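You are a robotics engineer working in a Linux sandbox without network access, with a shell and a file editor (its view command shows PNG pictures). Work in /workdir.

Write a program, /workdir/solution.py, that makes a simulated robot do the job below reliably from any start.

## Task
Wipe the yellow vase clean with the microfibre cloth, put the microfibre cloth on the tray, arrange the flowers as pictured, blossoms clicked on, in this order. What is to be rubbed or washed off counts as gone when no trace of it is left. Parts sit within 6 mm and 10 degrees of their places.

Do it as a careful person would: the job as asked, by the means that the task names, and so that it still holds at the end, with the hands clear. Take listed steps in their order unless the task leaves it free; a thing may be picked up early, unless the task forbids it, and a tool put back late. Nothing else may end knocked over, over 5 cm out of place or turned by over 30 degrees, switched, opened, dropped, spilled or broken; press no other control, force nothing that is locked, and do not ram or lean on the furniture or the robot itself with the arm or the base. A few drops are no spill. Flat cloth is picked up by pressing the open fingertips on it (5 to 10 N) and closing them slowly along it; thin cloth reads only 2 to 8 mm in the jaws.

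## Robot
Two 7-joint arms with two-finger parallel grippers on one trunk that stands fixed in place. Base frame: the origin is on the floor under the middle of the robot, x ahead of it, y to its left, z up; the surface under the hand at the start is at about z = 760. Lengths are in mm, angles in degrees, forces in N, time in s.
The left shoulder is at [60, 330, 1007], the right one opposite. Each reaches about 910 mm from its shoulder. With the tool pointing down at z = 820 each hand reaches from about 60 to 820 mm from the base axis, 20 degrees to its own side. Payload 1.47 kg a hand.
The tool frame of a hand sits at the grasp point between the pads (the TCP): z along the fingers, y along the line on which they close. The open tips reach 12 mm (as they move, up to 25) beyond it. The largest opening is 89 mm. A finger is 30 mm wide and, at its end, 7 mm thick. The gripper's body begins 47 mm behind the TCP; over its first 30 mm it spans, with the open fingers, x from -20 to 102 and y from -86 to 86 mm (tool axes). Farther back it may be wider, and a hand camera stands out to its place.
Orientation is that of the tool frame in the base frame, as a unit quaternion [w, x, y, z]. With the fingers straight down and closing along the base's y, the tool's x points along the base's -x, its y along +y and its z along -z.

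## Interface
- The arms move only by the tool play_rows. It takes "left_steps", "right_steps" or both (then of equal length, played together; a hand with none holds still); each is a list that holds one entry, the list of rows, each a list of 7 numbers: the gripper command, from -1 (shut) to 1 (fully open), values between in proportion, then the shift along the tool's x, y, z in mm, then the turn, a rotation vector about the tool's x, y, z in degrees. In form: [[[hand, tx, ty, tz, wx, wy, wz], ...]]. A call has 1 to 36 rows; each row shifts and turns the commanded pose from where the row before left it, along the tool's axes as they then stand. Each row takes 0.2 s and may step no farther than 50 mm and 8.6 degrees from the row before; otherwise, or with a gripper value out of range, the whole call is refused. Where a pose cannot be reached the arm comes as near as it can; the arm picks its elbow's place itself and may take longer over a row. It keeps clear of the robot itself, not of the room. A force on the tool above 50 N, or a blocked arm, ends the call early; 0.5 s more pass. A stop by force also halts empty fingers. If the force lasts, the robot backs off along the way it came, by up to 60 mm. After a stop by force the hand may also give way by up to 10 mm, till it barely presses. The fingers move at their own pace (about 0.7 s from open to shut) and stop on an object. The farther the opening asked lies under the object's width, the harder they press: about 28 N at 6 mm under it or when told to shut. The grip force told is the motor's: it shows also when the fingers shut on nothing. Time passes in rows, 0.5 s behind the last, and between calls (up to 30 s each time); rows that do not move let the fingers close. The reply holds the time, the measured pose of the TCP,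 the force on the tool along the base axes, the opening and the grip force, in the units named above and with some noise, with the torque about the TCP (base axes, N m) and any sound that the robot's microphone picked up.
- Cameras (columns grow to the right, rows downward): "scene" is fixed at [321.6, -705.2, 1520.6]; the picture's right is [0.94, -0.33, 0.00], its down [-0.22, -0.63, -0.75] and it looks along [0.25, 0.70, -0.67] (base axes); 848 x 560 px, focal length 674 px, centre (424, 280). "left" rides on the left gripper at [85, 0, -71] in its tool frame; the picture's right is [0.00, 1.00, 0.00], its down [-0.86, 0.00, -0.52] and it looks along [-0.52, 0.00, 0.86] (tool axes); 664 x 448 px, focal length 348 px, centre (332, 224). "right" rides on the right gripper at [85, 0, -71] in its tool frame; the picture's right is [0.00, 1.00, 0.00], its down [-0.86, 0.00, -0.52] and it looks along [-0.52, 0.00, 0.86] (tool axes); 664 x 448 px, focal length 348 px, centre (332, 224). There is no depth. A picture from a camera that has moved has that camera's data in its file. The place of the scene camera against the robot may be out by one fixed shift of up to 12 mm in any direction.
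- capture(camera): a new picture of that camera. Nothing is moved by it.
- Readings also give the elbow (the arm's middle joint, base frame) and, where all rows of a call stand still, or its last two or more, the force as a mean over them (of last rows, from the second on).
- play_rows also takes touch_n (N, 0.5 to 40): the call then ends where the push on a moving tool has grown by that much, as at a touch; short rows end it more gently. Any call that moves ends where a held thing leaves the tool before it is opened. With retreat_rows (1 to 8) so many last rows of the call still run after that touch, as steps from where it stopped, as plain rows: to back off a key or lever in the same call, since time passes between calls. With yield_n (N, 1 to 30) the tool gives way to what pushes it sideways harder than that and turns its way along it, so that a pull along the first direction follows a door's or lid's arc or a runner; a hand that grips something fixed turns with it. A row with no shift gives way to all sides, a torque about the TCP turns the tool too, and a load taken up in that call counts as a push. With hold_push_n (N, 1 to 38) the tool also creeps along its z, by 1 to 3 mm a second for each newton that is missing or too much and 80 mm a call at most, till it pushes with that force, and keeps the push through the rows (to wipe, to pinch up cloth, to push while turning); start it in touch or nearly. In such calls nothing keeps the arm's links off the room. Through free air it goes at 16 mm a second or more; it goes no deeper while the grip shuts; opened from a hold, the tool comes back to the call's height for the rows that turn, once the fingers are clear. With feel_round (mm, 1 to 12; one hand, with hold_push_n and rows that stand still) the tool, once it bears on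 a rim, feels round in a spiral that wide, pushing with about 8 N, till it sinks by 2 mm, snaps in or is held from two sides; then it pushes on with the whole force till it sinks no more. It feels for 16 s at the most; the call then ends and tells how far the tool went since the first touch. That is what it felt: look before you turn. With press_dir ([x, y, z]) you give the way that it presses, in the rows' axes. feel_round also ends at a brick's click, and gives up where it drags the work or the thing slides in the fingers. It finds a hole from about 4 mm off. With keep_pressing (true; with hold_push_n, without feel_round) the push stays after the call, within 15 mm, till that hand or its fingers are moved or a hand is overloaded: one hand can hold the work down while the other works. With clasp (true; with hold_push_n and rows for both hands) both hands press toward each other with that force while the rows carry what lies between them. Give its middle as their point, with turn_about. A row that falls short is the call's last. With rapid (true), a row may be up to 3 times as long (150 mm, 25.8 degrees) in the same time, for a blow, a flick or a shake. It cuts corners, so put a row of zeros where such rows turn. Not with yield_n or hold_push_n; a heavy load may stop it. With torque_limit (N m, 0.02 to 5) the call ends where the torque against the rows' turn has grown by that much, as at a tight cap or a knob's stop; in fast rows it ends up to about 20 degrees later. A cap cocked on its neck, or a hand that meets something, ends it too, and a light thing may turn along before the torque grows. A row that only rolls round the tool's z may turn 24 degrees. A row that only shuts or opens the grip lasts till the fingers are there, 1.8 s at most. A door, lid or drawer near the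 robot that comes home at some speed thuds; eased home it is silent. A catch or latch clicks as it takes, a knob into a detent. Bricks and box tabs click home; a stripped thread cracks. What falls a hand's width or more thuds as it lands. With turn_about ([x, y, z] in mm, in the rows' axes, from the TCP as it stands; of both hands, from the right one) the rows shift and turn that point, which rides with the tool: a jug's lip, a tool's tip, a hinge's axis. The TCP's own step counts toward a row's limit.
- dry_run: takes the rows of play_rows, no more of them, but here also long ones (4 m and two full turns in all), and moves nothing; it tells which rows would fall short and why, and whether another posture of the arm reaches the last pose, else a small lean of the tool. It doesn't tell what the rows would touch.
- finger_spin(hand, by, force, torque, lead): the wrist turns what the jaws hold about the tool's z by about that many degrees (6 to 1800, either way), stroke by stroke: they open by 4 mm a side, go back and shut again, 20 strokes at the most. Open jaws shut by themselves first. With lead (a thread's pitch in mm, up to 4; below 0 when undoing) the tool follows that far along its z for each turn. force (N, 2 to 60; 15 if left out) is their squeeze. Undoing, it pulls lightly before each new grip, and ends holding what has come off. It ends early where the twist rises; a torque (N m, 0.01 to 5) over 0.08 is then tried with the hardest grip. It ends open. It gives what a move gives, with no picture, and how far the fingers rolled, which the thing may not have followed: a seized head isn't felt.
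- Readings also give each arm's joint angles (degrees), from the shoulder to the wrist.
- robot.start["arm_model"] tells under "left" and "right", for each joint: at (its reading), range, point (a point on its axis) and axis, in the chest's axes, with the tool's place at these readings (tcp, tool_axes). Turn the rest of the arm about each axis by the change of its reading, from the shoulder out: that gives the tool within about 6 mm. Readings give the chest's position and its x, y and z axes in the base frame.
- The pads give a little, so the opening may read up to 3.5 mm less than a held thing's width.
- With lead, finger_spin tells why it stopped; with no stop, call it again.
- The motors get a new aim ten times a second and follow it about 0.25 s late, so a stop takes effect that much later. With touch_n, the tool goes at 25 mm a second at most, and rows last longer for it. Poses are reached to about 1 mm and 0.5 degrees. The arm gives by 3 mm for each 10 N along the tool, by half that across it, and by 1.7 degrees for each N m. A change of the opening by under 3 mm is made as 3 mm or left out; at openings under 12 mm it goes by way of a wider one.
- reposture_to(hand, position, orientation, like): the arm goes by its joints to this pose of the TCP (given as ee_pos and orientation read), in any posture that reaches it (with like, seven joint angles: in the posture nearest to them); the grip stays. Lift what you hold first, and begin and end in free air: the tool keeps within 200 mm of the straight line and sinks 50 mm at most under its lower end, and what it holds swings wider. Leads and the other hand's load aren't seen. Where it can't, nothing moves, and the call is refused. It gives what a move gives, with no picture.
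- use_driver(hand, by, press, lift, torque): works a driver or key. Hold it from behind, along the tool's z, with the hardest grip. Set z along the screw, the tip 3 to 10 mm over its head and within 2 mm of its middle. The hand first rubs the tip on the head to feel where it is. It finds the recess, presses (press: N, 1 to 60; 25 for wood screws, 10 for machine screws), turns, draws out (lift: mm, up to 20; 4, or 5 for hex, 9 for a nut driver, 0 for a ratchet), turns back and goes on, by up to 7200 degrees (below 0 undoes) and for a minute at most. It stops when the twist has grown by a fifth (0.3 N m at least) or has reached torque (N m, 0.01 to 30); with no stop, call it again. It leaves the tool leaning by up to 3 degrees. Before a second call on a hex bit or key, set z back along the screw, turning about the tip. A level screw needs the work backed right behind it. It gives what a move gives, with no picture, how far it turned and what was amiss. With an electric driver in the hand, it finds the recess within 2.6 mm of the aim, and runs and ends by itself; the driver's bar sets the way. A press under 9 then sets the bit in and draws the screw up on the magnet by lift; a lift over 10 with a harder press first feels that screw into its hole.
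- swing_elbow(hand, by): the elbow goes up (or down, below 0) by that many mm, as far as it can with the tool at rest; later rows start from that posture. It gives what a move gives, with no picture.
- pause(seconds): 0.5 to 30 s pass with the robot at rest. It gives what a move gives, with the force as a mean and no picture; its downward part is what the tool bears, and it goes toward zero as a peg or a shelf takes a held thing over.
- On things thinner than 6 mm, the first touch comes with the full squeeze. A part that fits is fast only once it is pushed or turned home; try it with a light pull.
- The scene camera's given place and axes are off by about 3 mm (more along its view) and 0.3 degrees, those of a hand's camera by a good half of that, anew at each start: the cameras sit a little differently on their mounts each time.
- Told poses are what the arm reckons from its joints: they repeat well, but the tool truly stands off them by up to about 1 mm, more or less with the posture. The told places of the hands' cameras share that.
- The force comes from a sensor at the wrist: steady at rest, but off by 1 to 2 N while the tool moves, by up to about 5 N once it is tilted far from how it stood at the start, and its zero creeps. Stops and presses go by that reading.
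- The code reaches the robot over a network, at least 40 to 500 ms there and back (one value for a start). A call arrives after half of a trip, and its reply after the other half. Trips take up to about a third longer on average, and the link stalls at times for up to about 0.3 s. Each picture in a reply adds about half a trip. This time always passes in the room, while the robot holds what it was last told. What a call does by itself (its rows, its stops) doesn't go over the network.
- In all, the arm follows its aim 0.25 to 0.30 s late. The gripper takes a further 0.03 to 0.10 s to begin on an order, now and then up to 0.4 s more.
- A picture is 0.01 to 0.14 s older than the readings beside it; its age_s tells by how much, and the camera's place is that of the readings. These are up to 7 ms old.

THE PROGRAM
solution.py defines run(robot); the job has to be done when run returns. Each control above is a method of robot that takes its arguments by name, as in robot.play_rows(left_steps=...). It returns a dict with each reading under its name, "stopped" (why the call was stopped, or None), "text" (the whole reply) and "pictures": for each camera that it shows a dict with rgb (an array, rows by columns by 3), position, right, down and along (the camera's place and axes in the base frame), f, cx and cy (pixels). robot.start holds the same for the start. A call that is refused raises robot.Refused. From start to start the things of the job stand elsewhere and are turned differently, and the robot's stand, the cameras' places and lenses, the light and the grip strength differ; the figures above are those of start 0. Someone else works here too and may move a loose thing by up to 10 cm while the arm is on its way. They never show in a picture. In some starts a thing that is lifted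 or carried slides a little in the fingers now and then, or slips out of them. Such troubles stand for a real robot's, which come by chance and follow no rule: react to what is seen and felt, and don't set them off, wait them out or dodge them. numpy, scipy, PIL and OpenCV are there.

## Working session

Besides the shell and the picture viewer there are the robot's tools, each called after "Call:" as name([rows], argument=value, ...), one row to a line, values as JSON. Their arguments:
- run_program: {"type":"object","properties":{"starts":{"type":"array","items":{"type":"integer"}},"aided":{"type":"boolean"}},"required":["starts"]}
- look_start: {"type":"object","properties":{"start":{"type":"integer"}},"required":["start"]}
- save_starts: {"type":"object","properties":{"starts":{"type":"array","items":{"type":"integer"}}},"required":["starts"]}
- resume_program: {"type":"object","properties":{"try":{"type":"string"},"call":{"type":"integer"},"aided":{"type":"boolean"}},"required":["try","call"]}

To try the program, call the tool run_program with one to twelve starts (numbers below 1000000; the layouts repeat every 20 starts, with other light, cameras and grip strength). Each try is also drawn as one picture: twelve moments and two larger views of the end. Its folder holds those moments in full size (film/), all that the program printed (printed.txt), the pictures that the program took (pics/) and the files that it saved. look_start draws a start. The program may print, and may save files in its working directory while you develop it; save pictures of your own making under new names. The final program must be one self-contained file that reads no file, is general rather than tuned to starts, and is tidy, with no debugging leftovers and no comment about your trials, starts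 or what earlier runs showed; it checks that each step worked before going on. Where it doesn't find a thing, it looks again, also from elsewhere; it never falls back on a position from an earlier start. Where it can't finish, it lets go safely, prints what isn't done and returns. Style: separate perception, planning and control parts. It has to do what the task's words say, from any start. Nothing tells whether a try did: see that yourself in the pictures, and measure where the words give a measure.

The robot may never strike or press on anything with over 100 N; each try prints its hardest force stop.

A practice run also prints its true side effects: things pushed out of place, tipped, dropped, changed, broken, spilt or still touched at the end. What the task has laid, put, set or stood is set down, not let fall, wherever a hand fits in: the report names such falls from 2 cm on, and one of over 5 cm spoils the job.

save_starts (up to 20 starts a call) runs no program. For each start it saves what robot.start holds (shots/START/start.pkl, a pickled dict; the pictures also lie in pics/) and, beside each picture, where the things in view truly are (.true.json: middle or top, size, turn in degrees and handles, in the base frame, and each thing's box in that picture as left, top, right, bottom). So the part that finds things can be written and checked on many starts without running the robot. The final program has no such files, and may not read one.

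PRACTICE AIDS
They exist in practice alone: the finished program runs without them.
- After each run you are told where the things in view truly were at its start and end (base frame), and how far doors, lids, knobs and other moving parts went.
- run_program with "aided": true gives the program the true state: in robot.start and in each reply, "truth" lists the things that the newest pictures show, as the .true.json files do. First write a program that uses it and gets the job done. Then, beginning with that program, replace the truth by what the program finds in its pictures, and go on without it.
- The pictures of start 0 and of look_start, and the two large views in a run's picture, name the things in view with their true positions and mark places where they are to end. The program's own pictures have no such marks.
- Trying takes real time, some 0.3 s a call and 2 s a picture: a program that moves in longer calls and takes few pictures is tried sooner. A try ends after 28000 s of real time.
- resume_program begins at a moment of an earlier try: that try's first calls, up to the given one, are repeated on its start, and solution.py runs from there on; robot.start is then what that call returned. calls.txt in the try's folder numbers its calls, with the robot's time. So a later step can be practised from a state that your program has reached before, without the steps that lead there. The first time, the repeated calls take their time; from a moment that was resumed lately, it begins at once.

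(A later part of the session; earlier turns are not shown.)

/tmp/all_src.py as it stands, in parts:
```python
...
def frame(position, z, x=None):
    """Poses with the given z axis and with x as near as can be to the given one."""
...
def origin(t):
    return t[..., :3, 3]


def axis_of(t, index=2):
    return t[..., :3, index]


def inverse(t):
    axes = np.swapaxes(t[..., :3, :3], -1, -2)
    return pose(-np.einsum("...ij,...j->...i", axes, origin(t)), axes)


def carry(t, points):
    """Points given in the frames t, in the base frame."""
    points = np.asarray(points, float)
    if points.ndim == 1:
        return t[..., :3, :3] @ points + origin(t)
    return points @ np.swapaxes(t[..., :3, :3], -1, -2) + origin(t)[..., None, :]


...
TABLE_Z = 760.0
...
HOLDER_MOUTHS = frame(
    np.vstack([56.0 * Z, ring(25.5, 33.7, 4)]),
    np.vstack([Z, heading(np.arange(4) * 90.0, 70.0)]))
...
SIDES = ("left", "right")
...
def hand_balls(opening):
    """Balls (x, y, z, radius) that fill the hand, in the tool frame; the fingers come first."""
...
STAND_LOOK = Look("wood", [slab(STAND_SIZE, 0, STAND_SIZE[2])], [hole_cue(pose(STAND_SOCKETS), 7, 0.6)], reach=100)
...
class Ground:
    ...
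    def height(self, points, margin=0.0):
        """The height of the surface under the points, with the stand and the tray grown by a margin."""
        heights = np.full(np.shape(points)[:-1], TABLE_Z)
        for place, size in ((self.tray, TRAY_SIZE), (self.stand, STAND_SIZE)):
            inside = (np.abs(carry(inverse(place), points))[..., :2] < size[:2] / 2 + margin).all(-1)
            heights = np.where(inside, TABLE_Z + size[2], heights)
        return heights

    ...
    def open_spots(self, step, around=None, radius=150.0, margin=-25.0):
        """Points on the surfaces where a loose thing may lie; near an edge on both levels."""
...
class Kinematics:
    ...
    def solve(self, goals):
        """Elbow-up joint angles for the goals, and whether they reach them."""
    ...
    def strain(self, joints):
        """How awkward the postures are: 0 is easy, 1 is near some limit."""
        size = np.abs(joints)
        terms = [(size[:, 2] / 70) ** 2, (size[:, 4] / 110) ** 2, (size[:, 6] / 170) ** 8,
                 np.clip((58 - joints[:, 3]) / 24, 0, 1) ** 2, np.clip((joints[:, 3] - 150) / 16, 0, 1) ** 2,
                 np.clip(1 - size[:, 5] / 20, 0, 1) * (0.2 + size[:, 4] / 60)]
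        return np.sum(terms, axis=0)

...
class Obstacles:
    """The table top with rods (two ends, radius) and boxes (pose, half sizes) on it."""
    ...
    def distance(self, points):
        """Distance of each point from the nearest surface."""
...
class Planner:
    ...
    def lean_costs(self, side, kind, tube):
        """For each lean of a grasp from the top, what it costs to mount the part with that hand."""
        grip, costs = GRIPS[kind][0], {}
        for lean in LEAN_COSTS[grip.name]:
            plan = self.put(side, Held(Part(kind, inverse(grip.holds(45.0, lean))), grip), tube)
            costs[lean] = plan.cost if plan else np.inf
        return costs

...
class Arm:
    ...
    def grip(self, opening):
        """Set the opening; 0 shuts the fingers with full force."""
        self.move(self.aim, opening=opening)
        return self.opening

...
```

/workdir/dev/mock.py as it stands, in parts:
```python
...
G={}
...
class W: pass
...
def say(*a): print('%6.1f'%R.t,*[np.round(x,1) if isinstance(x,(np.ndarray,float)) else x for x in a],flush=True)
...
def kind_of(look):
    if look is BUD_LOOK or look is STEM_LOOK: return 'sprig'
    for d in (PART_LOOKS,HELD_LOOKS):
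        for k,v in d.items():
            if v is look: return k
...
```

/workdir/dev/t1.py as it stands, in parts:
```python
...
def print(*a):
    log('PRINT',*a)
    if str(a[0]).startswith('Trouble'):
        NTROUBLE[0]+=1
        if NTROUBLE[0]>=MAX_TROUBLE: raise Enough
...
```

```bash
cd /workdir; cat dev/mock.py; cat dev/t1.py dev/cfg.py
```

```text
"""kinematic mock: python mock.py LAYOUT [v]"""
import sys,os,pickle,glob,time,traceback
import numpy as np
N=int(sys.argv[1]); VERB=len(sys.argv)>2
G={}
exec(compile(''.join(open(f).read() for f in sorted(glob.glob('/workdir/src/[a-h]_*.py'))),'/tmp/all_src.py','exec'),G); globals().update({k:v for k,v in G.items() if not k.startswith('__')})
open('/tmp/all_src.py','w').write(''.join(open(f).read() for f in sorted(glob.glob('/workdir/src/[a-h]_*.py'))))
np.set_printoptions(suppress=True,precision=1)
D=pickle.load(open(f'/workdir/v/scene{N}.pkl','rb'))
class W: pass
W.ground=Ground(**D['ground']); W.vase=D['vase'].copy(); W.cloth=D['cloth'].copy(); W.mark=D['mark']%360; W.dirty=True
W.parts=[Part(k,p.copy()) for k,p in D['parts']]; W.mounted=[]; [W.ground.settle(p) for p in W.parts]; W.pics=0; W.calls=0
for k,n in (('sprig',5),('pink',4),('white',1)):
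    while sum(p.kind==k for p in W.parts)>n: W.parts.remove([p for p in W.parts if p.kind==k][-1])
    if sum(p.kind==k for p in W.parts)<n:
        print('adding',k)
        W.parts.append(Part(k,frame((360,-267,770.5),heading(14,21),Z)@pose(-14*Z)) if k=='white' else Part(k,frame((330,-120,762.5),heading(-20,9))))
def say(*a): print('%6.1f'%R.t,*[np.round(x,1) if isinstance(x,(np.ndarray,float)) else x for x in a],flush=True)
class Mock:
    class Refused(Exception): pass
    def __init__(s,n):
        s.start=pickle.load(open(f'/workdir/shots/{n%20}/start.pkl','rb')); s.t=0
        s.K={a:Kinematics(s.start,a) for a in SIDES}; s.q={a:np.array(s.start[a+'_joint angles']) for a in s.K}; s.w={a:88.8 for a in s.K}
        s.aim={a:s.tool(a) for a in s.K}; s.held={a:None for a in s.K}; s.heard=''; s.worst={}
    def tool(s,a): return s.K[a].forward(s.q[a])[0][0]
    def rep(s,stopped=None):
        o={'time_s':s.t,'stopped':stopped,'text':'','heard':s.heard}; s.heard=''; W.calls+=1
        for a in s.K:
            T=s.tool(a); x,y,z,w=Rotation.from_matrix(T[:3,:3]).as_quat()
            o.update({a+'_ee_pos':origin(T).round(1).tolist(),a+'_orientation':[w,x,y,z],a+'_joint angles':s.q[a].tolist(),a+'_wrist_force':[0,0,0],a+'_grip_width':s.w[a]})
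        if stopped: s.aim={a:s.tool(a) for a in s.K}
        return o
    def follow(s,a):
        h=s.held[a]; T=s.tool(a)
        if h and h[0]=='vase':
            W.mark=h[2]+wrap(azimuth_of(axis_of(T,1))-h[1])
        elif h and h[0]!='cloth': h[0].place=T@h[1]
    def monitor(s,a,what):
        b=SIDES[1-SIDES.index(a)]; c,r=s.K[a].balls(s.q[a],hand_balls(s.w[a])); c2,r2=s.K[b].balls(s.q[b],hand_balls(s.w[b]))
        hs=[h[0] for h in s.held.values() if h]
        o=ball_obstacles(c2[0],r2); o.floor=0
        obs={'arm':(o,8),'ground':(ground_obstacles(W.ground),0),'parts':(part_obstacles([p for p in W.parts+W.mounted if p not in hs]),-3.2)}
        if not(s.held[a] and s.held[a][0]=='vase'): obs['vase']=(vase_obstacles(W.vase),0)
        for k,(o,lim) in obs.items():
            g=o.clearance(c,r)[0]
            if g<lim and g<s.worst.get((k,int(s.t/10)),99)-2: s.worst[(k,int(s.t/10))]=g; say('   GAP',what,a,k,float(g),origin(s.tool(a)),'ball',int((o.distance(c)-r).argmin()))
        if s.held[a] and isinstance(s.held[a][0],Part) and what=='swing':
            bl=s.held[a][0].balls(); g=(obs['ground'][0]+obs['parts'][0]+vase_obstacles(W.vase)).clearance(bl[:,:3],bl[:,3])
            if g<0: say('   LOADGAP',a,float(g))
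    def contact(s,a):
        h=s.held[a]; T=s.tool(a); tip=carry(T,finger_reach(s.w[a])*Z)
        if h is None: return W.cloth is not None and norm((tip-W.cloth)[:2])<50 and tip[2]<780
        if h[0]=='cloth': return tip[2]<783 or (norm((tip-origin(W.vase))[:2])<vase_radius(tip[2]-760)+20 and tip[2]<900)
        if h[0]=='vase': return False
        p=h[0]; bl=p.balls()
        if p.kind=='holder' and norm((origin(p.place)-origin(W.vase))[:2])<6: return origin(p.place)[2]<882
        for m in W.mounted:
            if p.kind=='sprig' and m.kind=='holder':
                for mo in m.place@HOLDER_MOUTHS:
                    l=carry(inverse(mo),origin(p.place))
                    if norm(l[:2])<3 and l[2]<-29.5: return True
            if p.kind in('pink','white') and m.kind=='sprig':
                l=carry(inverse(m.place),origin(p.place))
                if norm(l[:2])<2 and l[2]<BUD_TOP+0.5: return True
        return (bl[:,2]-bl[:,3]).min()<760.0
    def fingers(s,a,want):
        T=s.tool(a); h=s.held[a]
        if h:
            if want>s.w[a]+3:
                s.held[a]=None; s.w[a]=want
                if h[0]=='cloth': W.cloth=carry(T,24*Z)*(1,1,0)+760*Z; say('cloth laid',carry(inverse(W.ground.tray),W.cloth))
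                elif h[0]=='vase': say('vase let go, mark',W.mark)
                elif any(g and g[0] is h[0] for g in s.held.values()): say('handed over',origin(T))
                elif origin(h[0].place)[2]>860: W.parts.remove(h[0]); W.mounted.append(h[0]); say('MOUNTED',h[0].kind,a,origin(h[0].place)-origin(W.vase),'lean',float(angle_between(axis_of(T),-axis_of(h[0].place))),'q',s.q[a].round())
                else:
                    p=h[0]; say('set down',p.kind,origin(p.place),'tilt',float(angle_between(axis_of(p.place),Z)))
                    if p.kind=='sprig': p.place=frame(origin(p.place)*(1,1,0)+762.3*Z,heading(azimuth_of(axis_of(p.place)),9.5))
            return
        if want<s.w[a]:
            if want<20 and norm(origin(T)-origin(W.vase)-143*Z)<8: s.held[a]=('vase',azimuth_of(axis_of(T,1)),W.mark); s.w[a]=71.2; say('vase held',a,'lean',float(angle_between(axis_of(T),-Z)),'q',s.q[a].round()); return
            tip=carry(T,24*Z)
            if want<5 and W.cloth is not None and norm((tip-W.cloth)[:2])<50 and tip[2]<790: s.held[a]=('cloth',); W.cloth=None; s.w[a]=12; say('cloth held',a,'lean',float(angle_between(axis_of(T),-Z))); return
            if want<5:
                best=min(((norm(carry(p.place,hh*Z)-carry(T,17*Z)),i,w,n) for i,p in enumerate(W.parts) for hh,w,n in {'holder':[(50,13.2,'tube')],'sprig':[(107,11.2,'bud'),(26,4.5,'stem'),(18,4.5,'stem'),(10,4.5,'stem'),(33,4.5,'stem'),(116,11.2,'head'),(70,20,'leaves')]}.get(p.kind,[(22,32,'petals'),(17,32,'petals')])),default=(99,))
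                if best[0]<12:
                    p=W.parts[best[1]]; s.held[a]=(p,inverse(T)@p.place); s.w[a]=best[2]
                    say('took',p.kind,best[3],a,origin(T),'tool tilt',float(angle_between(axis_of(T),-Z)),'to axis',float(angle_between(axis_of(T),-axis_of(p.place))),'q',s.q[a].round()); return
        s.w[a]=want
    def play_rows(s,left_steps=None,right_steps=None,touch_n=None,hold_push_n=None,**k):
        a='left' if left_steps else 'right'; rows=(left_steps or right_steps)[0]; s.t+=0.8; assert len(rows)<=36
        for i,r in enumerate(rows):
            assert -1<=r[0]<=1 and np.linalg.norm(r[1:4])<=50 and np.linalg.norm(r[4:])<=8.6,r
            new=s.aim[a]@pose(r[1:4],Rotation.from_rotvec(r[4:],degrees=True).as_matrix()); s.t+=0.2
            for T in blend(s.aim[a],new,int(norm(r[1:4])*2)+1 if touch_n else 2)[1:]:
                q,ok=s.K[a].follow(s.q[a],T[None],8); s.q[a]=q[0]; s.follow(a)
                if not ok[0]: say('   SHORT',a,origin(T),s.q[a].round())
                if touch_n and s.contact(a): return s.rep('touch')
            s.aim[a]=new; s.fingers(a,(r[0]+1)*44.4); s.monitor(a,'rows')
            if s.held[a] and s.held[a][0]=='cloth' and s.contact(a) and origin(new)[2]>820 and abs(wrap(azimuth_of(origin(new)-origin(W.vase))-W.mark))<10: W.dirty=False
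        if hold_push_n and hold_push_n>10: s.heard='snap'
        if VERB: say('     rows',a,len(rows),origin(s.aim[a]))
        return s.rep()
    def reposture_to(s,hand,position,orientation,like):
        s.t+=1+abs(s.q[hand]-like).max()/45
        for q in np.linspace(s.q[hand],like,int(abs(s.q[hand]-like).max()/4)+2): s.q[hand]=q; s.follow(hand); s.monitor(hand,'swing')
        s.aim[hand]=s.tool(hand)
        if VERB: say('     swing',hand,origin(s.aim[hand]))
        return s.rep()
    def pause(s,seconds): s.t+=seconds; return s.rep()
    def capture(s,camera):
        W.pics+=1; s.t+=0.5; C=s.tool(camera)@CAMERA_IN_TOOL
        return {'pictures':{camera:dict(position=origin(C),right=axis_of(C,0),down=axis_of(C,1),along=axis_of(C,2),f=348,cx=332,cy=224,rgb=np.zeros((448,664,3),np.uint8),snap=[(p,p.place.copy()) for p in W.parts+W.mounted])}}
R=Mock(N)
_init,_within=View.__init__,View.within
def init(s,p,pieces): _init(s,p,pieces); s.base=pose(); s.snap=p['snap']
def within(s,place): v=_within(s,place); v.base=place; return v
View.__init__,View.within=init,within
def kind_of(look):
    if look is BUD_LOOK or look is STEM_LOOK: return 'sprig'
    for d in (PART_LOOKS,HELD_LOOKS):
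        for k,v in d.items():
            if v is look: return k
def fit_(views,look,place,spread,pivot=0.0,*a,**k):
    views=[v for v in views if v.frames(carry(place,pivot*Z),look.reach)]
    if not views: say('   no view of',kind_of(look)); return place,0.0
    if look is STAND_LOOK: return place,0.0
    if look is VASE_LOOK: return W.vase,0.5
    v=views[-1]; c=[inverse(v.base)@T for p,T in v.snap if p.kind==kind_of(look)]
    T=min(c,key=lambda T:norm(carry(T,60*Z*(kind_of(look)=='sprig'))-carry(place,60*Z*(kind_of(look)=='sprig'))))
    pt=carry(T,(111 if look is BUD_LOOK else PART_MIDDLES[kind_of(look)])*Z)
    if not any(v.frames(pt,0) for v in views): say('   out of view',kind_of(look)); return place,0.0
    return (T,0.65) if norm(origin(T)-origin(place))<15 else (place,0.05)
def find_parts_(views,kind,points,count):
    c=[Part(kind,p.place.copy(),0.55) for p in (W.parts if points[:,2].min()<800 else W.mounted) if p.kind==kind and norm((points-p.middle())[:,:2]).min()<10 and not any(h and h[0] is p for h in R.held.values())]
    c.sort(key=lambda p:norm((points.mean(0)-p.middle())[:2])); return c[:count]
def find_mark_(views,vase,least,within=None):
    seen=np.array([a for a in np.arange(0,360,1.5) if any(dot(unit(v.position-origin(vase)-80*Z-45*heading(a)),heading(a,20))>0.35 and v.frames(origin(vase)+80*Z+45*heading(a),0) for v in views)])
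    vis=len(seen) and np.abs(wrap(seen-W.mark)).min()<3
    return (Mark(W.mark,80,14,15) if W.dirty and vis else None),seen
G.update(fit=fit_,match=lambda *a:0.5,find_parts=find_parts_,find_vase=lambda v,a=None:(W.vase,0.5),find_cloth=lambda v:(W.cloth,1.0),find_mark=find_mark_)
Ground.find=classmethod(lambda c,v,k=None:W.ground); G["track"]=fit_
TIMES={}
for cls,names in ((Planner,'pick put rest handover view cloth wipe rim'),(Reach,'path')):
    for n in names.split():
        def mk(f,n):
            def g(*a,**k):
                t=time.process_time()
                try: return f(*a,**k)
                finally: e=TIMES.setdefault(n,[0,0,0]); d=time.process_time()-t; e[0]+=1; e[1]+=d; e[2]=max(e[2],d)
            return g
        setattr(cls,n,mk(getattr(cls,n),n))
_path=Reach.path
def path_(s,a,b,m,sh=None):
    try: return _path(s,a,b,m,sh)
    except Trouble:
        T=s.kinematics.forward(np.array([a,b]))[0]; c,r=s.kinematics.balls(np.array([a,b]),s.hand)
        say('NOPATH',a.round(),b.round(),origin(T).round().tolist(),axis_of(T).round(2).tolist(),s.gap(np.array([a,b])),(s.obstacles.distance(c)-r).argmin(1)); pickle.dump((vars(s.kinematics),s.hand,vars(s.obstacles),a,b),open(f'/tmp/nopath{N}.pkl','wb')); sys.exit()
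Reach.path=path_
t0=time.time()
try: G['run'](R)
except Exception: traceback.print_exc()
say('END layout',N,'mounted',len(W.mounted),'dirty',W.dirty,'calls',W.calls,'pics',W.pics,'cpu',time.time()-t0,{k:(v[0],round(v[1],1),round(v[2],1)) for k,v in TIMES.items()})
if os.environ.get('X'): exec(open(os.environ['X']).read())
import os,sys,traceback
START=int(os.getcwd().split('start')[-1]); FITS=[]; SPY=[None]; NTROUBLE=[0]
np.set_printoptions(suppress=True,precision=1)
_vi,_vw=View.__init__,View.within
def _init(s,p,pieces): _vi(s,p,pieces); s.shot=NSHOT[0]-1; s.base=pose()
def _within(s,place): v=_vw(s,place); v.base=place; return v
_vs=View.shared_with
def _shared(s,views): v=_vs(s,views); v.extra=[w.shot for w in views]; return v
View.__init__,View.within,View.shared_with=_init,_within,_shared
def lookname(look):
    if look is STEM_LOOK: return 'STEM_LOOK'
    for n,d in (('P',PART_LOOKS),('H',HELD_LOOKS)):
        for k,v in d.items():
            if v is look: return n+k
    return next((k for k,v in globals().items() if v is look and k.endswith('_LOOK')),'?')
def vs_truth(kind,place):
    n={'white':'white b','vase':'yellow'}.get(kind,kind); T=things(SPY[0],n)
    c=carry(place,PART_MIDDLES.get(kind,72)*Z)
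    if not T: return 'no truth'
    t=min(T,key=lambda t:norm(c-t['centre'])); return 'err %s tilt %.0f/%s'%(c-t['centre'],angle_between(axis_of(place),Z),t.get('tilt'))
def record(who,views,look,place,out,a,k):
    n=lookname(look); kind={'BUD_LOOK':'sprig','STEM_LOOK':'sprig','VASE_LOOK':'vase'}.get(n,n[1:])
    FITS.append(dict(who=who,look=n,shots=[(v.shot,v.base) for v in views],extra=getattr(views[0],'extra',[]),before=place,after=out[0],score=out[1],args=a,kw=k)); pickle.dump(FITS,open('fits.pkl','wb'))
    top={'sprig':111,'holder':50}.get(kind,22)
    log('  fit%d'%(len(FITS)-1),who,n,'%d@%d'%(len(views)+len(FITS[-1]['extra']),views[-1].shot),'%.2f'%out[1],'d',origin(out[0])-origin(place),carry(out[0],top*Z)-carry(place,top*Z),vs_truth(kind,views[-1].base@out[0]))
_fit,_track=fit,track
def fit(views,look,place,*a,**k):
    out=_fit(views,look,place,*a,**k); who=sys._getframe(1).f_code.co_name
    if who=='refit_part': who=sys._getframe(2).f_code.co_name
    if who in('near','seat','hold_vase','follow') and views: record(who,views,look,place,out,a,k)
    return out
def track(views,look,place,*a,**k):
    out=_track(views,look,place,*a,**k); record(sys._getframe(1).f_code.co_name,views,look,place,out,a,k); return out
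def spy_on(cls,name,before=None,after=None):
    f=cls.__dict__[name]; static=isinstance(f,staticmethod); f=f.__func__ if static else f
    def g(*a,**k):
        if before: log(name.upper(),*before(*a,**k))
        r=f(*a,**k)
        if after: log(' ',name,'->',*after(r,*a,**k))
        return r
    setattr(cls,name,staticmethod(g) if static else g)
def show(p): return '%s %.2f %s %s'%(p.kind,p.score,p.middle().round(),vs_truth(p.kind,p.place))
def show_plan(p): return (p.side[0],p.grip.name+str(p.grip.opening) if p.grip else '','c%.1f'%p.cost,origin(p.tool).round().astype(int).tolist(),'t%.0f'%angle_between(axis_of(p.tool),-Z),'a%.0f'%angle_between(axis_of(p.tool),-axis_of(p.part.place)) if p.part else '') if p else ('none',)
spy_on(Cell,'survey',lambda s:(),lambda r,s:['%s %.2f'%(p.kind[:2],p.score) for p in s.scene.loose])
def _rel(r,s,views,part):
    FITS.append(dict(who='relocate',look='P'+part.kind,shots=[(v.shot,v.base) for v in views],before=part.place,after=part.place,score=part.score)); pickle.dump(FITS,open('fits.pkl','wb'))
    return 'fit%d'%(len(FITS)-1),show(part)
spy_on(Cell,'relocate',None,_rel)
spy_on(Planner,'pick',None,lambda r,*a:show_plan(r))
spy_on(Florist,'pick',lambda s,*a:a); spy_on(Florist,'hand_over',lambda s,g,a,b:show_plan(a)+show_plan(b)); spy_on(Florist,'set_down',lambda s,a:(a.side,))
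for n in('seat','plant','click'): spy_on(Florist,n,lambda s,arm,plan,tube:(tube,)+show_plan(plan))
spy_on(Arm,'seize',None,lambda r,s,p,g:(s.side,g.name,s.opening))
spy_on(Arm,'touch',None,lambda r,s,goal,force,**k:(r,norm(origin(goal)-origin(s.tool)),s.heard))
spy_on(Arm,'press',None,lambda r,s,force,*a,**k:(force,origin(s.tool),s.heard))
spy_on(Florist,'nudge',lambda s,t:(t,)); spy_on(Job,'check',lambda s:())
for n in('inspect','find_trace'): spy_on(Wiper,n,lambda s:(),lambda r,s:(r,))
spy_on(Wiper,'turn_vase',lambda s,t:(t,),lambda r,s,t:(s.turned,))
for n in('rub','pinch_cloth','lay_cloth','check_cloth'): spy_on(Wiper,n,lambda s,*a:())
class Enough(BaseException): pass
def print(*a):
    log('PRINT',*a)
    if str(a[0]).startswith('Trouble'):
        NTROUBLE[0]+=1
        if NTROUBLE[0]>=MAX_TROUBLE: raise Enough
_run=run
def run(robot):
    SPY[0]=robot=Spy(robot)
    try:
        if NO_WIPE(START):
            def skip(s): s.cloth_away=s.clean=True
            Wiper.advance=Wiper.check_cloth=skip
        if NO_FLOWERS(START): Scene.steps_left_=Scene.steps_left; Florist.advance=lambda *a:(_ for _ in ()).throw(Enough())
        _run(robot)
    except Enough: log('ENOUGH')
    except Exception: log(traceback.format_exc())
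    log('END')
MAX_TROUBLE=4
NO_WIPE=lambda s:100<=s<1000
NO_FLOWERS=lambda s:s<100
```

```bash
cd /workdir; cat src/a_head.py | sed -n 1,146p; cat src/f_arm.py
```

```text
"""Wipe the yellow vase, put the cloth on the tray and build the oleander posy.

The file has four parts: the shapes of the things and of the robot, perception
(pictures to poses), planning (poses to joint angles and paths) and control
(moves, skills and the job). Lengths are in mm, angles in degrees, forces in N.
A pose is a 4 x 4 matrix in the base frame; most functions take stacks of them.
"""
import collections
import copy
import itertools
import math
from dataclasses import dataclass, field, replace

import cv2
import numpy as np
from scipy import ndimage
from scipy.optimize import least_squares
from scipy.sparse import csgraph
from scipy.spatial.transform import Rotation


class Trouble(Exception):
    """A step did not work out; the caller may look again and retry."""


class Lost(Trouble):
    """A thing is not where it was thought to be, so the table has to be looked over again."""


# =============================================================================
# Geometry
# =============================================================================
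X, Y, Z = np.eye(3)


def norm(v):
    return np.linalg.norm(v, axis=-1)


def unit(v):
    v = np.asarray(v, float)
    return v / np.maximum(norm(v), 1e-9)[..., None]


def dot(a, b):
    return np.sum(np.multiply(a, b), axis=-1)


def heading(azimuth, elevation=0.0):
    """Unit vectors with the given azimuth and elevation."""
    a, e = np.broadcast_arrays(np.radians(azimuth), np.radians(elevation))
    return np.stack([np.cos(a) * np.cos(e), np.sin(a) * np.cos(e), np.sin(e)], -1)


def azimuth_of(v):
    return np.degrees(np.arctan2(v[..., 1], v[..., 0]))


def angle_between(a, b):
    return np.degrees(np.arccos(np.clip(dot(unit(a), unit(b)), -1, 1)))


def wrap(angle, period=360.0):
    return (angle + period / 2) % period - period / 2


def pose(position=(0, 0, 0), axes=np.eye(3)):
    position, axes = np.asarray(position, float), np.asarray(axes, float)
    out = np.zeros(np.broadcast_shapes(position.shape[:-1], axes.shape[:-2]) + (4, 4))
    out[..., :3, :3], out[..., :3, 3], out[..., 3, 3] = axes, position, 1.0
    return out


def turn(axis, angle):
    """Poses turned about an axis through the origin."""
    vector = np.radians(np.asarray(angle, float))[..., None] * unit(axis)
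    axes = Rotation.from_rotvec(vector.reshape(-1, 3)).as_matrix()
    return pose(axes=axes.reshape(vector.shape[:-1] + (3, 3)))


def frame(position, z, x=None):
    """Poses with the given z axis and with x as near as can be to the given one."""
    z = unit(z)
    if x is None:
        x = np.where(np.abs(z[..., 2:]) > 0.8, X, Z)
    y = unit(np.cross(z, x))
    return pose(position, np.stack(np.broadcast_arrays(np.cross(y, z), y, z), -1))


def origin(t):
    return t[..., :3, 3]


def axis_of(t, index=2):
    return t[..., :3, index]


def inverse(t):
    axes = np.swapaxes(t[..., :3, :3], -1, -2)
    return pose(-np.einsum("...ij,...j->...i", axes, origin(t)), axes)


def carry(t, points):
    """Points given in the frames t, in the base frame."""
    points = np.asarray(points, float)
    if points.ndim == 1:
        return t[..., :3, :3] @ points + origin(t)
    return points @ np.swapaxes(t[..., :3, :3], -1, -2) + origin(t)[..., None, :]


def shifted(t, offset):
    """The poses moved by an offset along the base axes."""
    return pose(offset) @ t


def backed(t, distance):
    """Tool poses drawn back along their fingers."""
    return t @ pose(-np.multiply.outer(distance, Z))


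def turn_between(a, b):
    """Rotation vector from pose a to pose b, in a's axes."""
    return Rotation.from_matrix(a[:3, :3].T @ b[:3, :3]).as_rotvec(degrees=True)


def nearest(poses, reference):
    """The pose of the stack that is turned least from the reference."""
    return poses[np.sum(poses[:, :3, :3] * reference[:3, :3], axis=(1, 2)).argmax()]


def blend(a, b, count):
    """Poses in equal steps along the straight way from a to b, both included."""
    share = np.linspace(0, 1, count + 1)[:, None]
    axes = a[:3, :3] @ Rotation.from_rotvec(share * turn_between(a, b), degrees=True).as_matrix()
    return pose(origin(a) + share * (origin(b) - origin(a)), axes)


def grid(*values):
    """All combinations of the values, as one flat array for each of them."""
    return [g.ravel().astype(float) for g in np.meshgrid(*values, indexing="ij")]


def ring(radius, height, count=16):
    return radius * heading(np.arange(count) * 360.0 / count) + height * Z


# =============================================================================
# Control: one arm
# =============================================================================
class Arm:
    """Moves one arm and keeps its readings."""

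    def __init__(self, robot, side):
        self.robot, self.side = robot, side
        self.kinematics = Kinematics(robot.start, side)
        self.partner, self.held, self.parked = None, None, False
        self.command, self.heard = 1.0, ""
        self._read(robot.start)
        self.aim = self.refuge = self.tool  # the commanded pose, and the last one in free air

    def _read(self, reply):
        w, x, y, z = reply[f"{self.side}_orientation"]
        self.tool = pose(reply[f"{self.side}_ee_pos"], Rotation.from_quat([x, y, z, w]).as_matrix())
        self.joints = np.array(reply[f"{self.side}_joint angles"], float)
        self.opening = float(reply[f"{self.side}_grip_width"])
        self.heard += str(reply.get("heard") or "")
        self.stopped = reply.get("stopped")
        if self.stopped:  # after a stop, the rows of both hands go on from where they stand
            self.aim, self.partner.aim = self.tool, self.partner.tool
        if self.held and self.opening < EMPTY:
            kind, self.held = self.held.part.kind, None
            raise Lost(f"the {NAMES[kind]} has slipped out of the {self.side} hand")

    def hand(self):
        return self.held.hand() if self.held else hand_balls(self.opening)

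    def balls(self):
        centres, radii = self.kinematics.balls(self.joints, self.hand())
        return centres[0], radii

    def load(self):
        """The held part where it is now."""
        return Part(self.held.part.kind, self.tool @ self.held.part.place)

    def play(self, rows, **options):
        """Play the rows; tells whether they ran to their end."""
        for i in range(0, len(rows), 36):
            steps = [[float(value) for value in row] for row in rows[i:i + 36]]
            try:
                self._read(self.robot.play_rows(**{f"{self.side}_steps": [steps]}, **options))
            except self.robot.Refused as refusal:
                self.aim = self.tool
                raise Trouble(f"a move of the {self.side} hand was refused: {refusal}") from refusal
            if self.stopped:
                return False
        return True

    def move(self, *goals, step=45.0, opening=None, **options):
        """Go through the tool poses in straight lines; tells whether nothing stopped the hand."""
        if opening is not None:
            self.command = min(1.0, 2 * opening / FULL_OPENING - 1)
        rows = []
        for goal in goals:
            count = max(norm(origin(goal) - origin(self.aim)) / step, norm(turn_between(self.aim, goal)) / 8.4)
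            way = blend(self.aim, goal, max(1, math.ceil(count)))
            rows += [[self.command, *origin(inverse(a) @ b), *turn_between(a, b)] for a, b in zip(way, way[1:])]
            self.aim = goal
        return self.play(rows, **options)

    def error(self, goal):
        return norm(origin(goal) - origin(self.tool)) + 2 * norm(turn_between(self.tool, goal))

    def go(self, *goals, **options):
        """Move through free air and make sure of arriving."""
        if not self.move(*goals, **options):
            raise Trouble(f"the {self.side} hand was stopped: {self.stopped}")
        if self.error(goals[-1]) > 3.5:
            self.aim = self.tool
            self.move(goals[-1], step=15)
            if self.error(goals[-1]) > 6:
                self.aim = self.tool
                raise Trouble(f"the {self.side} hand does not arrive")

    def touch(self, goal, force, step=4.0):
        """Creep toward the goal; tells whether the hand met something on the way."""
        start = self.aim
        if self.move(goal, step=step, touch_n=force):
            return False
        way = unit(origin(goal) - origin(start))
        self.aim = pose(origin(start) + way * dot(way, origin(self.tool) - origin(start)), goal[:3, :3])
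        return True

    def grip(self, opening):
        """Set the opening; 0 shuts the fingers with full force."""
        self.move(self.aim, opening=opening)
        return self.opening

    def seize(self, part, grip):
        """Shut the fingers on the part and make sure that they hold something of its width."""
        if not grip.widths[0] <= self.grip(0) <= grip.widths[1]:
            width = self.opening
            self.grip(grip.opening)
            raise Trouble(f"the {self.side} hand shut to {width:.1f} mm on the {NAMES[part.kind]}'s {grip.name}")
        self.held = Held(Part(part.kind, inverse(self.tool) @ part.place), grip)

    def release(self):
        """Open the fingers; gives the part where it was let go."""
        part, opening, self.held = self.load(), self.held.grip.opening, None
        self.grip(opening)
        return part

    def press(self, force, direction, rows=3):
        """Push with that force in a direction of the base frame."""
        self.play([[self.command, 0, 0, 0, 0, 0, 0]] * rows, hold_push_n=force,
                  press_dir=(unit(direction) @ self.tool[:3, :3]).tolist())
        self.aim = self.tool

    def swing(self, goal, splits=3):
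        """Go to the joint angles along the straight line in joint space."""
        way = origin(self.kinematics.forward(np.linspace(self.joints, goal, 9))[0])
        bulge = norm(way - np.linspace(way[0], way[-1], 9)).max()
        sag = min(way[0, 2], way[-1, 2]) - way[:, 2].min()
        tool = self.kinematics.forward(goal)[0][0]
        if splits == 0 or (bulge < 120 and sag < 25):
            x, y, z, w = Rotation.from_matrix(tool[:3, :3]).as_quat().tolist()
            try:
                reply = self.robot.reposture_to(hand=self.side, position=origin(tool).tolist(),
                                                orientation=[w, x, y, z], like=goal.tolist())
            except self.robot.Refused:
                if splits == 0:
                    return self.go(tool)
            else:
                self.aim = self.refuge = tool
                self._read(reply)
                if self.stopped or self.error(tool) > 15:
                    self.aim = self.refuge = self.tool
                    raise Trouble(f"the {self.side} arm was stopped: {self.stopped}")
                return None
        self.swing((self.joints + goal) / 2, splits - 1)
        return self.swing(goal, splits - 1)
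```

```bash
cd /workdir; cat src/b_shapes.py; grep -v -E "MOUNTED" /tmp/mock1.txt | uniq -c | cut -c1-170 | tail -22; echo; cut -c1-170 /tmp/mock12.txt | sed -n 8,32p; echo; tail -5 /tmp/mock19.txt | cut -c1-400
```

```text
# =============================================================================
# Shapes of the things and of the hand
# =============================================================================
TABLE_Z = 760.0

VASE_HEIGHTS = (0, 10, 25, 45, 60, 75, 90, 105, 120, 130, 144)
VASE_RADII = (28, 38, 47, 51.5, 50, 46, 40, 34, 31, 31.5, 36)
VASE_RIM_WIDTHS = (62, 80)

HOLDER_SEAT = 122.0          # height of the seated holder's underside in the vase
HOLDER_YAW = 45.0            # the leaflet shows the tubes on the diagonals ...
VASE_FRONT = 174.0           # ... of a vase whose marked side has this azimuth
# Mouths of the five tubes in the holder's frame, the middle one first; z points out.
HOLDER_MOUTHS = frame(
    np.vstack([56.0 * Z, ring(25.5, 33.7, 4)]),
    np.vstack([Z, heading(np.arange(4) * 90.0, 70.0)]))

# A sprig's frame sits at the end of its stem, with z toward the peg.
SPRIG_LENGTH = 118.0
SPRIG_SINKS = 30.0
BUD_TOP, BUD_WIDTH = 111.0, 11.0

# A blossom's frame sits at the mouth of its tube, with z toward the petals and x to a petal's tip.
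PETAL = np.array([(4.6, 0, 17), (6.1, 4.4, 16), (9.1, 7.5, 17.3), (12.8, 7.9, 20), (16.1, 5, 21.4), (18.1, 0, 22.8),
                  (15.8, -3.8, 23.5), (12, -6.8, 24), (7.5, -7.3, 22.5), (5.1, -4.6, 18)])
PETAL_HEIGHT = 22.0
PEG_SINKS = 7.0

# The frames of the stand, the tray and the leaflet sit on the table, with x away from their front.
STAND_SIZE = np.array([240.0, 220.0, 12.0])
STAND_SOCKETS = np.array([(90, 70, 40), (90, 0, 40), (90, -70, 40), (32, 35, 40), (32, -35, 40)], float)
STAND_PEGS = np.array([(-32, 71, 22), (-32, 19, 22), (-32, -34, 22), (-88, 71, 22), (-88, 19, 22)], float)
TRAY_SIZE, TRAY_RIM = np.array([363.0, 270.0, 5.0]), 30.0
LEAFLET_FACE = np.array([(-94, -210, 3), (-94, 210, 3), (38, 210, 265), (38, -210, 265)], float)
CLOTH_HEIGHT, CLOTH_RADIUS = 25.0, 62.0
BOTTLE_RADIUS, BOTTLE_HEIGHT = 38.0, 246.0

# Rods (two ends and a radius) that fill each kind of part, and the height of its middle.
BLOSSOM_RODS = [(5 * Z, 13 * Z, 6.5)] + [(19 * Z, tip, 6.0) for tip in ring(12.3, 20, 5)]
PART_RODS = {
    "holder": [(12 * Z, carry(mouth, -5 * Z), 6.5) for mouth in HOLDER_MOUTHS]
    + [(a, b, 12.0) for a, b in zip(ring(27, 14, 8), np.roll(ring(27, 14, 8), 1, 0))],
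    "sprig": [(2 * Z, 48 * Z, 2.5), (63 * Z, 84 * Z, 16.0), (102 * Z, 112 * Z, 6.0)],
    "pink": BLOSSOM_RODS,
    "white": BLOSSOM_RODS,
    "cloth": [(0 * Z, 0 * Z, CLOTH_RADIUS)],
}
NAMES = {"holder": "holder", "sprig": "sprig", "pink": "pink blossom", "white": "white blossom", "cloth": "cloth"}
PART_MIDDLES = {"holder": 28.0, "sprig": 59.0, "pink": 12.0, "white": 12.0}

SIDES = ("left", "right")
FULL_OPENING, EMPTY = 88.8, 1.5  # what the fingers read when open, and at most when shut on nothing
FINGER_BALLS = 23
CAMERA_IN_TOOL = pose([85.0, 0.0, -71.0], np.array(
    [[0, 1, 0], [-0.8552, 0, -0.5183], [-0.5183, 0, 0.8552]]).T)


@dataclass(eq=False)
class Part:
    """A part at a pose; score tells how clearly it was seen, and views holds the close ones that showed it there."""
    kind: str
    place: np.ndarray
    score: float = 1.0
    views: list = field(default_factory=list)

    def middle(self):
        return carry(self.place, PART_MIDDLES[self.kind] * Z)

    def rods(self):
        return [(carry(self.place, a), carry(self.place, b), radius) for a, b, radius in PART_RODS[self.kind]]

    def balls(self):
        return np.array([(*centre, radius) for a, b, radius in self.rods()
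                         for centre in np.linspace(a, b, int(norm(b - a) / max(radius, 7)) + 1)])


def tipped(azimuths):
    """Poses of a blossom that lies on its side, facing those ways."""
    return frame(10.5 * Z, heading(azimuths, 21), Z) @ pose(-14 * Z)


def finger_reach(opening):
    """How far the fingertips stand beyond the TCP."""
    return float(np.interp(opening, (0, 12, 30, 55, 72, 89), (24, 25, 24.5, 22, 18.5, 12)))


def hand_balls(opening):
    """Balls (x, y, z, radius) that fill the hand, in the tool frame; the fingers come first."""
    half, tip = opening / 2, finger_reach(opening)
    knuckle = np.array([0, np.interp(opening, (0, 30, 55, 89), (43, 56, 66, 76)),
                        np.interp(opening, (0, 30, 55, 89), (-45, -47, -53, -66)), 13])
    hinge = np.array([0, half + 11, tip - 44, 13])
    finger = [(x, half + 3.3, tip - z, 3.3) for x in (-12.3, -6, 0, 6, 12.3) for z in (3.3, 9)]
    finger += [(x, half + 6.3, tip - z, 6.5) for x in (-9.3, 0, 9.3) for z in (18, 27, 36)]
    finger += [hinge + (x, 0, 0, -3) for x in (-7, 7)] + [(hinge + knuckle) / 2, knuckle]
    body = [(3, y, z, r) for y in (-27, 0, 27) for z, r in ((-68, 33), (-100, 37), (-130, 39))]
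    camera = [(92, 0, -82, 27), (65, 0, -105, 15), (-46, 0, -92, 24), (-46, 0, -110, 24)]
    wrist = [(0, 0, -165, 50), (0, 45, -165, 20), (0, 0, -210, 55), (0, 0, -250, 58)]
    finger = np.array(finger, float)
    return np.vstack([finger, finger * (1, -1, 1, 1), body, camera, wrist])


def ball_pieces(balls):
    """Convex pieces around balls, given as rows of a centre and a radius."""
    corners = 1.08 * np.vstack([ring(1.0, 0.0, 8), ring(0.7, 0.7, 6), ring(0.7, -0.7, 6), Z, -Z])
    return [ball[:3] + ball[3] * corners for ball in balls]


def finger_pieces(opening):
    """Convex pieces that cover the fingers as the hand's camera sees them, in the tool frame."""
    half, tip = opening / 2, finger_reach(opening)
    hinge, _, knuckle = ball_pieces(hand_balls(opening)[FINGER_BALLS - 3:FINGER_BALLS])
    pieces = [np.stack(grid((-15.5, 15.5), (half - 0.7, half + thick), (tip - start, tip - end)), 1)
              for thick, start, end in ((7.5, -0.5, 15), (13.5, 12, 50))]
    pieces.append(np.vstack([hinge, knuckle]))
    return pieces + [piece * (1, -1, 1) for piece in pieces]


def vase_radius(height):
    return np.interp(height, VASE_HEIGHTS, VASE_RADII)


      1  247.8 took sprig bud left [420.  338.8 894. ] tool tilt 60.0 to axis 0.0 q [-36.   8.   5. 132.  48.  83.   5.]
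      1  248.8 handed over [420.  246.7 859.3]
      1  301.2 took sprig stem right [ 696.7 -197.7  787.1] tool tilt 0.0 to axis 80.3 q [ 12.  47.   0.  78.  -0.  55. -40.]
      1  321.0 took sprig bud left [ 540.6 -246.3  915.6] tool tilt 35.0 to axis 0.0 q [46. 38.  4. 86. 10. 22. 10.]
      1  322.0 handed over [ 576.  -307.8  845.9]
      1  371.9 took sprig bud right [ 621.1 -174.6  829.1] tool tilt 47.5 to axis 20.0 q [  -2.   24.    9.  119.   80.   35. -124.]
      1  424.0 took sprig stem left [426.2  78.5 810.9] tool tilt 30.0 to axis 83.2 q [ 48.  24.  -4. 113. -21.  66. -55.]
      1  442.3 took sprig bud right [ 427.2 -338.5  895.3] tool tilt 58.5 to axis 20.0 q [-29.  19.   5. 116.  34.  94. -59.]
      1  443.3 handed over [ 420.  -245.   858.6]
      1  494.6 took sprig stem left [521.5 -54.6 803.1] tool tilt 15.0 to axis 67.6 q [ 32.  41.   4.  86.  13.  60. -85.]
      1  518.0 took sprig bud right [400.5 246.3 915.6] tool tilt 35.0 to axis 0.0 q [ 59.  23.   0. 110.   1.  11.   8.]
      1  519.0 handed over [432.4 301.5 854.2]
      1  570.8 took white petals left [455.3 -10.6 810.5] tool tilt 10.0 to axis 10.0 q [ 39.  28.   1. 105.   3.  57.  11.]
      1  611.9 took pink petals left [ 383.  -108.6  797.2] tool tilt 10.3 to axis 10.0 q [51. 33.  1. 99.  4. 58. 20.]
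      1  649.5    no view of None
      1  654.8 took pink petals left [368.6  45.8 798.4] tool tilt 10.7 to axis 10.0 q [ 40.  13.   1. 130.   7.  47.  24.]
      1  693.9    no view of None
      1  699.2 took pink petals left [428.1 102.5 796.4] tool tilt 19.7 to axis 20.0 q [ 40.  18.  -3. 123. -16.  54. -36.]
      1  743.3 took pink petals left [552.8  37.8 793.4] tool tilt 20.0 to axis 89.2 q [ 31.  48.   0.  73.   0.  79. -47.]
     11 Trouble: there is no room to set the pink blossom down.
      1 Not done: mounting a pink blossom.
      1  750.2 END layout 1 mounted 10 dirty False calls 430 pics 178 cpu 29.5 {'path': (79, 2.1, 0.2), 'view': (14, 1.0, 0.1), 'cloth': (6, 0.6, 0.2), 'rim': (16, 1.4, 0

 170.7 vase let go, mark 174.0
 190.2    no view of None
 195.5 took holder tube right [ 474.  -412.9  829.7] tool tilt 1.4 to axis 0.0 q [-12.   4.   0. 137.   2.  39. -81.]
 213.5 MOUNTED holder right [ -0.    0.  121.7] lean 0.0 q [ 34.  26.   0.  86.  -0.  68. -56.]
 233.1 took sprig stem right [ 702.7 -397.5  786.3] tool tilt 0.0 to axis 84.2 q [ -6.  46.  -0.  80.  -0.  54. -67.]
 251.3 took sprig bud left [419.9 338.8 893.9] tool tilt 60.0 to axis 0.0 q [-36.   8.   5. 132.  48.  83.   3.]
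 252.3 handed over [419.9 243.9 860.3]
 276.4 MOUNTED sprig left [  0.  -0. 148.] lean 0.0 q [33. 23.  0. 75. -0. 81.  3.]
 302.1 took sprig stem right [ 559.5 -397.3  786.8] tool tilt 0.0 to axis 78.8 q [ -8.  22.  -0. 121.  -0.  37.  13.]
 325.6 took sprig bud left [ 459.6 -150.9  896.9] tool tilt 51.5 to axis 10.0 q [ 45.  22.   2. 130. -12. -24. -27.]
 326.6 handed over [ 506.9 -229.3  859. ]
 350.0 MOUNTED sprig left [ 10.8  10.8 127.2] lean 10.0 q [ 13.  27.   6.  77.  24.  80. 120.]
 378.1 took sprig stem right [417.1 -96.4 786.8] tool tilt 0.0 to axis 80.5 q [ 33.  11.  -0. 138.  -0.  31.   9.]
 399.8 took sprig bud left [ 390.6 -229.1  893.9] tool tilt 60.0 to axis 0.0 q [ 59.  30.   0. 127.  -2. -37.   0.]
 400.8 handed over [ 437.6 -310.4  860.7]
 424.8 MOUNTED sprig left [-10.8  10.8 127.2] lean 0.0 q [ 30.  -3.  -0. 120.   7.  44.  -4.]
 450.7 took sprig head right [ 512.4 -310.9  814.2] tool tilt 0.0 to axis 78.7 q [  2.  11.  -0. 132.  -0.  38.  -5.]
 457.7 set down sprig [ 497.6 -547.5  764.6] tilt 80.0
 472.1 took sprig stem right [ 475.4 -534.7  786.5] tool tilt 0.0 to axis 80.5 q [-26.  16.  -0. 130.  -0.  34.   4.]
 478.5 set down sprig [ 497.6 -547.5  764.6] tilt 80.0
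 492.5 took sprig stem right [ 475.4 -534.7  786.5] tool tilt 0.0 to axis 80.5 q [-26.  16.  -0. 130.  -0.  34.   4.]
 499.0 set down sprig [ 497.6 -547.5  764.6] tilt 80.0
 513.0 took sprig stem right [ 475.4 -534.7  786.5] tool tilt 0.0 to axis 80.5 q [-26.  16.  -0. 130.  -0.  34.   4.]
 519.4 set down sprig [ 497.6 -547.5  764.6] tilt 80.0
 533.4 took sprig stem right [ 475.4 -534.7  786.5] tool tilt 0.0 to axis 80.5 q [-26.  16.  -0. 130.  -0.  34.   4.]

 377.6 took sprig bud left [560.  258.8 893.9] tool tilt 60.0 to axis 0.0 q [-23.  24.   9. 112.  56.  76. -14.]
 378.6 handed over [560.  171.4 862.2]
 403.1 MOUNTED sprig left [-10.9  10.9 127.7] lean 0.0 q [  6. -42.  -2. 151.  14.  56. -17.]
 429.6 took sprig stem right [292.5   1.9 789.3] tool tilt 0.0 to axis 68.4 q [ 55.   7.  -0. 142.   0.  31.  76.]
 435.2 NOPATH [-66. -36.  -0. 119.   0.  98.  -0.] [-6. 34.  9. 91. 46. 91. 48.] [[170.0, 580.0, 1150.0], [545.0, 136.0, 924.0]] [[-0.0, 0.0, -1.0], [-0.43, -0.75, -0.5]] [142.   18.1] [71 62]
```

```bash
cd /workdir/dev; python - <<'E'
s=open('mock.py').read()
s=s.replace("t0=time.time()\ntry: G['run'](R)\nexcept Exception: traceback.print_exc()",
"""class Halt(BaseException): pass
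for n in('rest','handover'):
    def mk(f,n):
        def g(s,*a):
            r=f(s,*a)
            if r is None:
                say('   NONE',n,a[0],a[1].grip.name)
                if os.environ.get('X'): W.last=(s,a); raise Halt
            return r
        return g
    setattr(Planner,n,mk(getattr(Planner,n),n))
t0=time.time()
try: G['run'](R)
except Halt: pass
except Exception: traceback.print_exc()""")
s=s.replace("""if not views: say('   no view of',kind_of(look)); return place,0.0
    if look is STAND_LOOK: return place,0.0""","""if look is STAND_LOOK: return place,0.0
    if not views: say('   no view of',kind_of(look)); return place,0.0""")
open('mock.py','w').write(s)
E
cat > /tmp/x12.py <<'E'
P,(side,held,tube)=W.last
print('tube',tube,'vase',origin(P.scene.vase),axis_of(P.scene.holder@HOLDER_MOUTHS[tube]))
for sd in SIDES: print(sd,P.lean_costs(sd,'sprig',tube))
E
cat > /tmp/x1.py <<'E'
P,(side,held)=W.last
print(held.grip,held.part.place)
hand=hand_balls(held.grip.opening); print((carry(inverse(held.part.place),hand[:,:3])[:,2]-hand[:,3]).min())
print(P.scene.ground.corner if hasattr(P.scene.ground,'corner') else vars(P.scene.ground).keys())
obstacles, ground = P.scene.obstacles(), P.scene.ground
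points = ground.open_spots(30, margin=65.0)
points = points[(points[:, 2] == TABLE_Z) & (ground.height(points, 40) == TABLE_Z)]
room = Obstacles(obstacles.rods, obstacles.boxes, 0.0).distance(points + 15 * Z)
costs = np.clip(1 - room / 75, 0, None) * 4 + np.where(room < 28, np.inf, 0)
for kinematics in P.kinematics.values():
    tools = frame(points + 40 * Z, -Z, kinematics.points[0] - points)
    joints, reached = kinematics.solve(tools)
    costs += np.where(reached, kinematics.strain(joints), 3)
b=np.argsort(costs)[:30]; print(np.c_[points[b],costs[b],room[b]])
E
export OMP_NUM_THREADS=1; (X=/tmp/x12.py python mock.py 12 | tail -5 | cut -c1-200) & (X=/tmp/x1.py python mock.py 1 | tail -42 | cut -c1-200 >/tmp/o1); wait; cat /tmp/o1
```

```text
 473.5    NONE handover right stem
 473.5 END layout 12 mounted 4 dirty False calls 259 pics 90 cpu 20.2 {'path': (59, 1.2, 0.1), 'view': (14, 1.1, 0.1), 'cloth': (6, 0.5, 0.2), 'rim': (16, 1.5, 0.2), 'wipe': (2, 1.2, 0.6), 'put': (96,
tube 4 vase [553.1   7.7 760. ] [ 0.2 -0.2  0.9]
left {0: inf, 10: inf, 20: inf}
right {0: inf, 10: np.float64(0.5407603699598051), 20: np.float64(0.4715856236344043)}
 674.4 MOUNTED pink left [-37.7  37.8 232.1] lean 10.0 q [ 11. -10.  -1. 121.  17.  63.  14.]
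 699.2 took pink petals left [428.1 102.5 796.4] tool tilt 19.7 to axis 20.0 q [ 40.  18.  -3. 123. -16.  54. -36.]
 720.0 MOUNTED pink left [ 37.7 -37.7 231.6] lean 20.0 q [  36.   26.   -4.   74.  -20.   90. -120.]
 743.3 took pink petals left [552.8  37.8 793.4] tool tilt 20.0 to axis 89.2 q [ 31.  48.   0.  73.   0.  79. -47.]
 745.2    NONE rest left sides
 745.2 END layout 1 mounted 10 dirty False calls 430 pics 168 cpu 29.7 {'path': (79, 2.2, 0.2), 'view': (14, 1.0, 0.1), 'cloth': (6, 0.6, 0.2), 'rim': (16, 1.4, 0.1), 'wipe': (2, 1.2, 0.6), 'put': (20
Grip(name='sides', use='rest', opening=50, widths=(20, 39), heights=(22, 16), depths=(11, 8), slack=(3, 3, 3, 8, 8, 10), cost=4.0) [[ -0.   -0.9  -0.5  18.5]
 [ -0.   -0.5   0.9 -18.8]
 [ -1.    0.   -0.   16.8]
 [  0.    0.    0.    1. ]]
-48.04854713280949
dict_keys(['table', 'stand', 'tray', 'leaflet', 'bottle'])
[[ 420.  -370.   760.     6.   168.7]
 [ 420.  -340.   760.     6.   138.7]
 [ 420.  -310.   760.     6.   108.7]
 [ 420.  -280.   760.     6.    78.7]
 [ 420.   110.   760.     6.    76.3]
 [ 420.   260.   760.     6.   110.4]
 [ 420.   230.   760.     6.    92.2]
 [ 420.   200.   760.     6.    78.5]
 [ 420.   350.   760.     6.   180. ]
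 [ 420.   320.   760.     6.   155. ]
 [ 420.   380.   760.     6.   206. ]
 [ 420.   290.   760.     6.   131.6]
 [ 420.   500.   760.     6.   254.5]
 [ 420.   470.   760.     6.   237.8]
 [ 420.   440.   760.     6.   223.8]
 [ 420.   410.   760.     6.   213.2]
 [ 450.  -280.   760.     6.    78.4]
 [ 450.  -370.   760.     6.   168.4]
 [ 450.  -340.   760.     6.   138.4]
 [ 450.  -310.   760.     6.   108.4]
 [ 420.   530.   760.     6.   273.5]
 [ 480.  -370.   760.     6.   168.1]
 [ 450.   530.   760.     6.   251.9]
 [ 450.   500.   760.     6.   231.2]
 [ 450.   470.   760.     6.   212.6]
 [ 450.   440.   760.     6.   196.9]
 [ 450.   410.   760.     6.   184.7]
 [ 450.   380.   760.     6.   176.9]
 [ 450.   350.   760.     6.   166. ]
 [ 450.   320.   760.     6.   139.3]]
```

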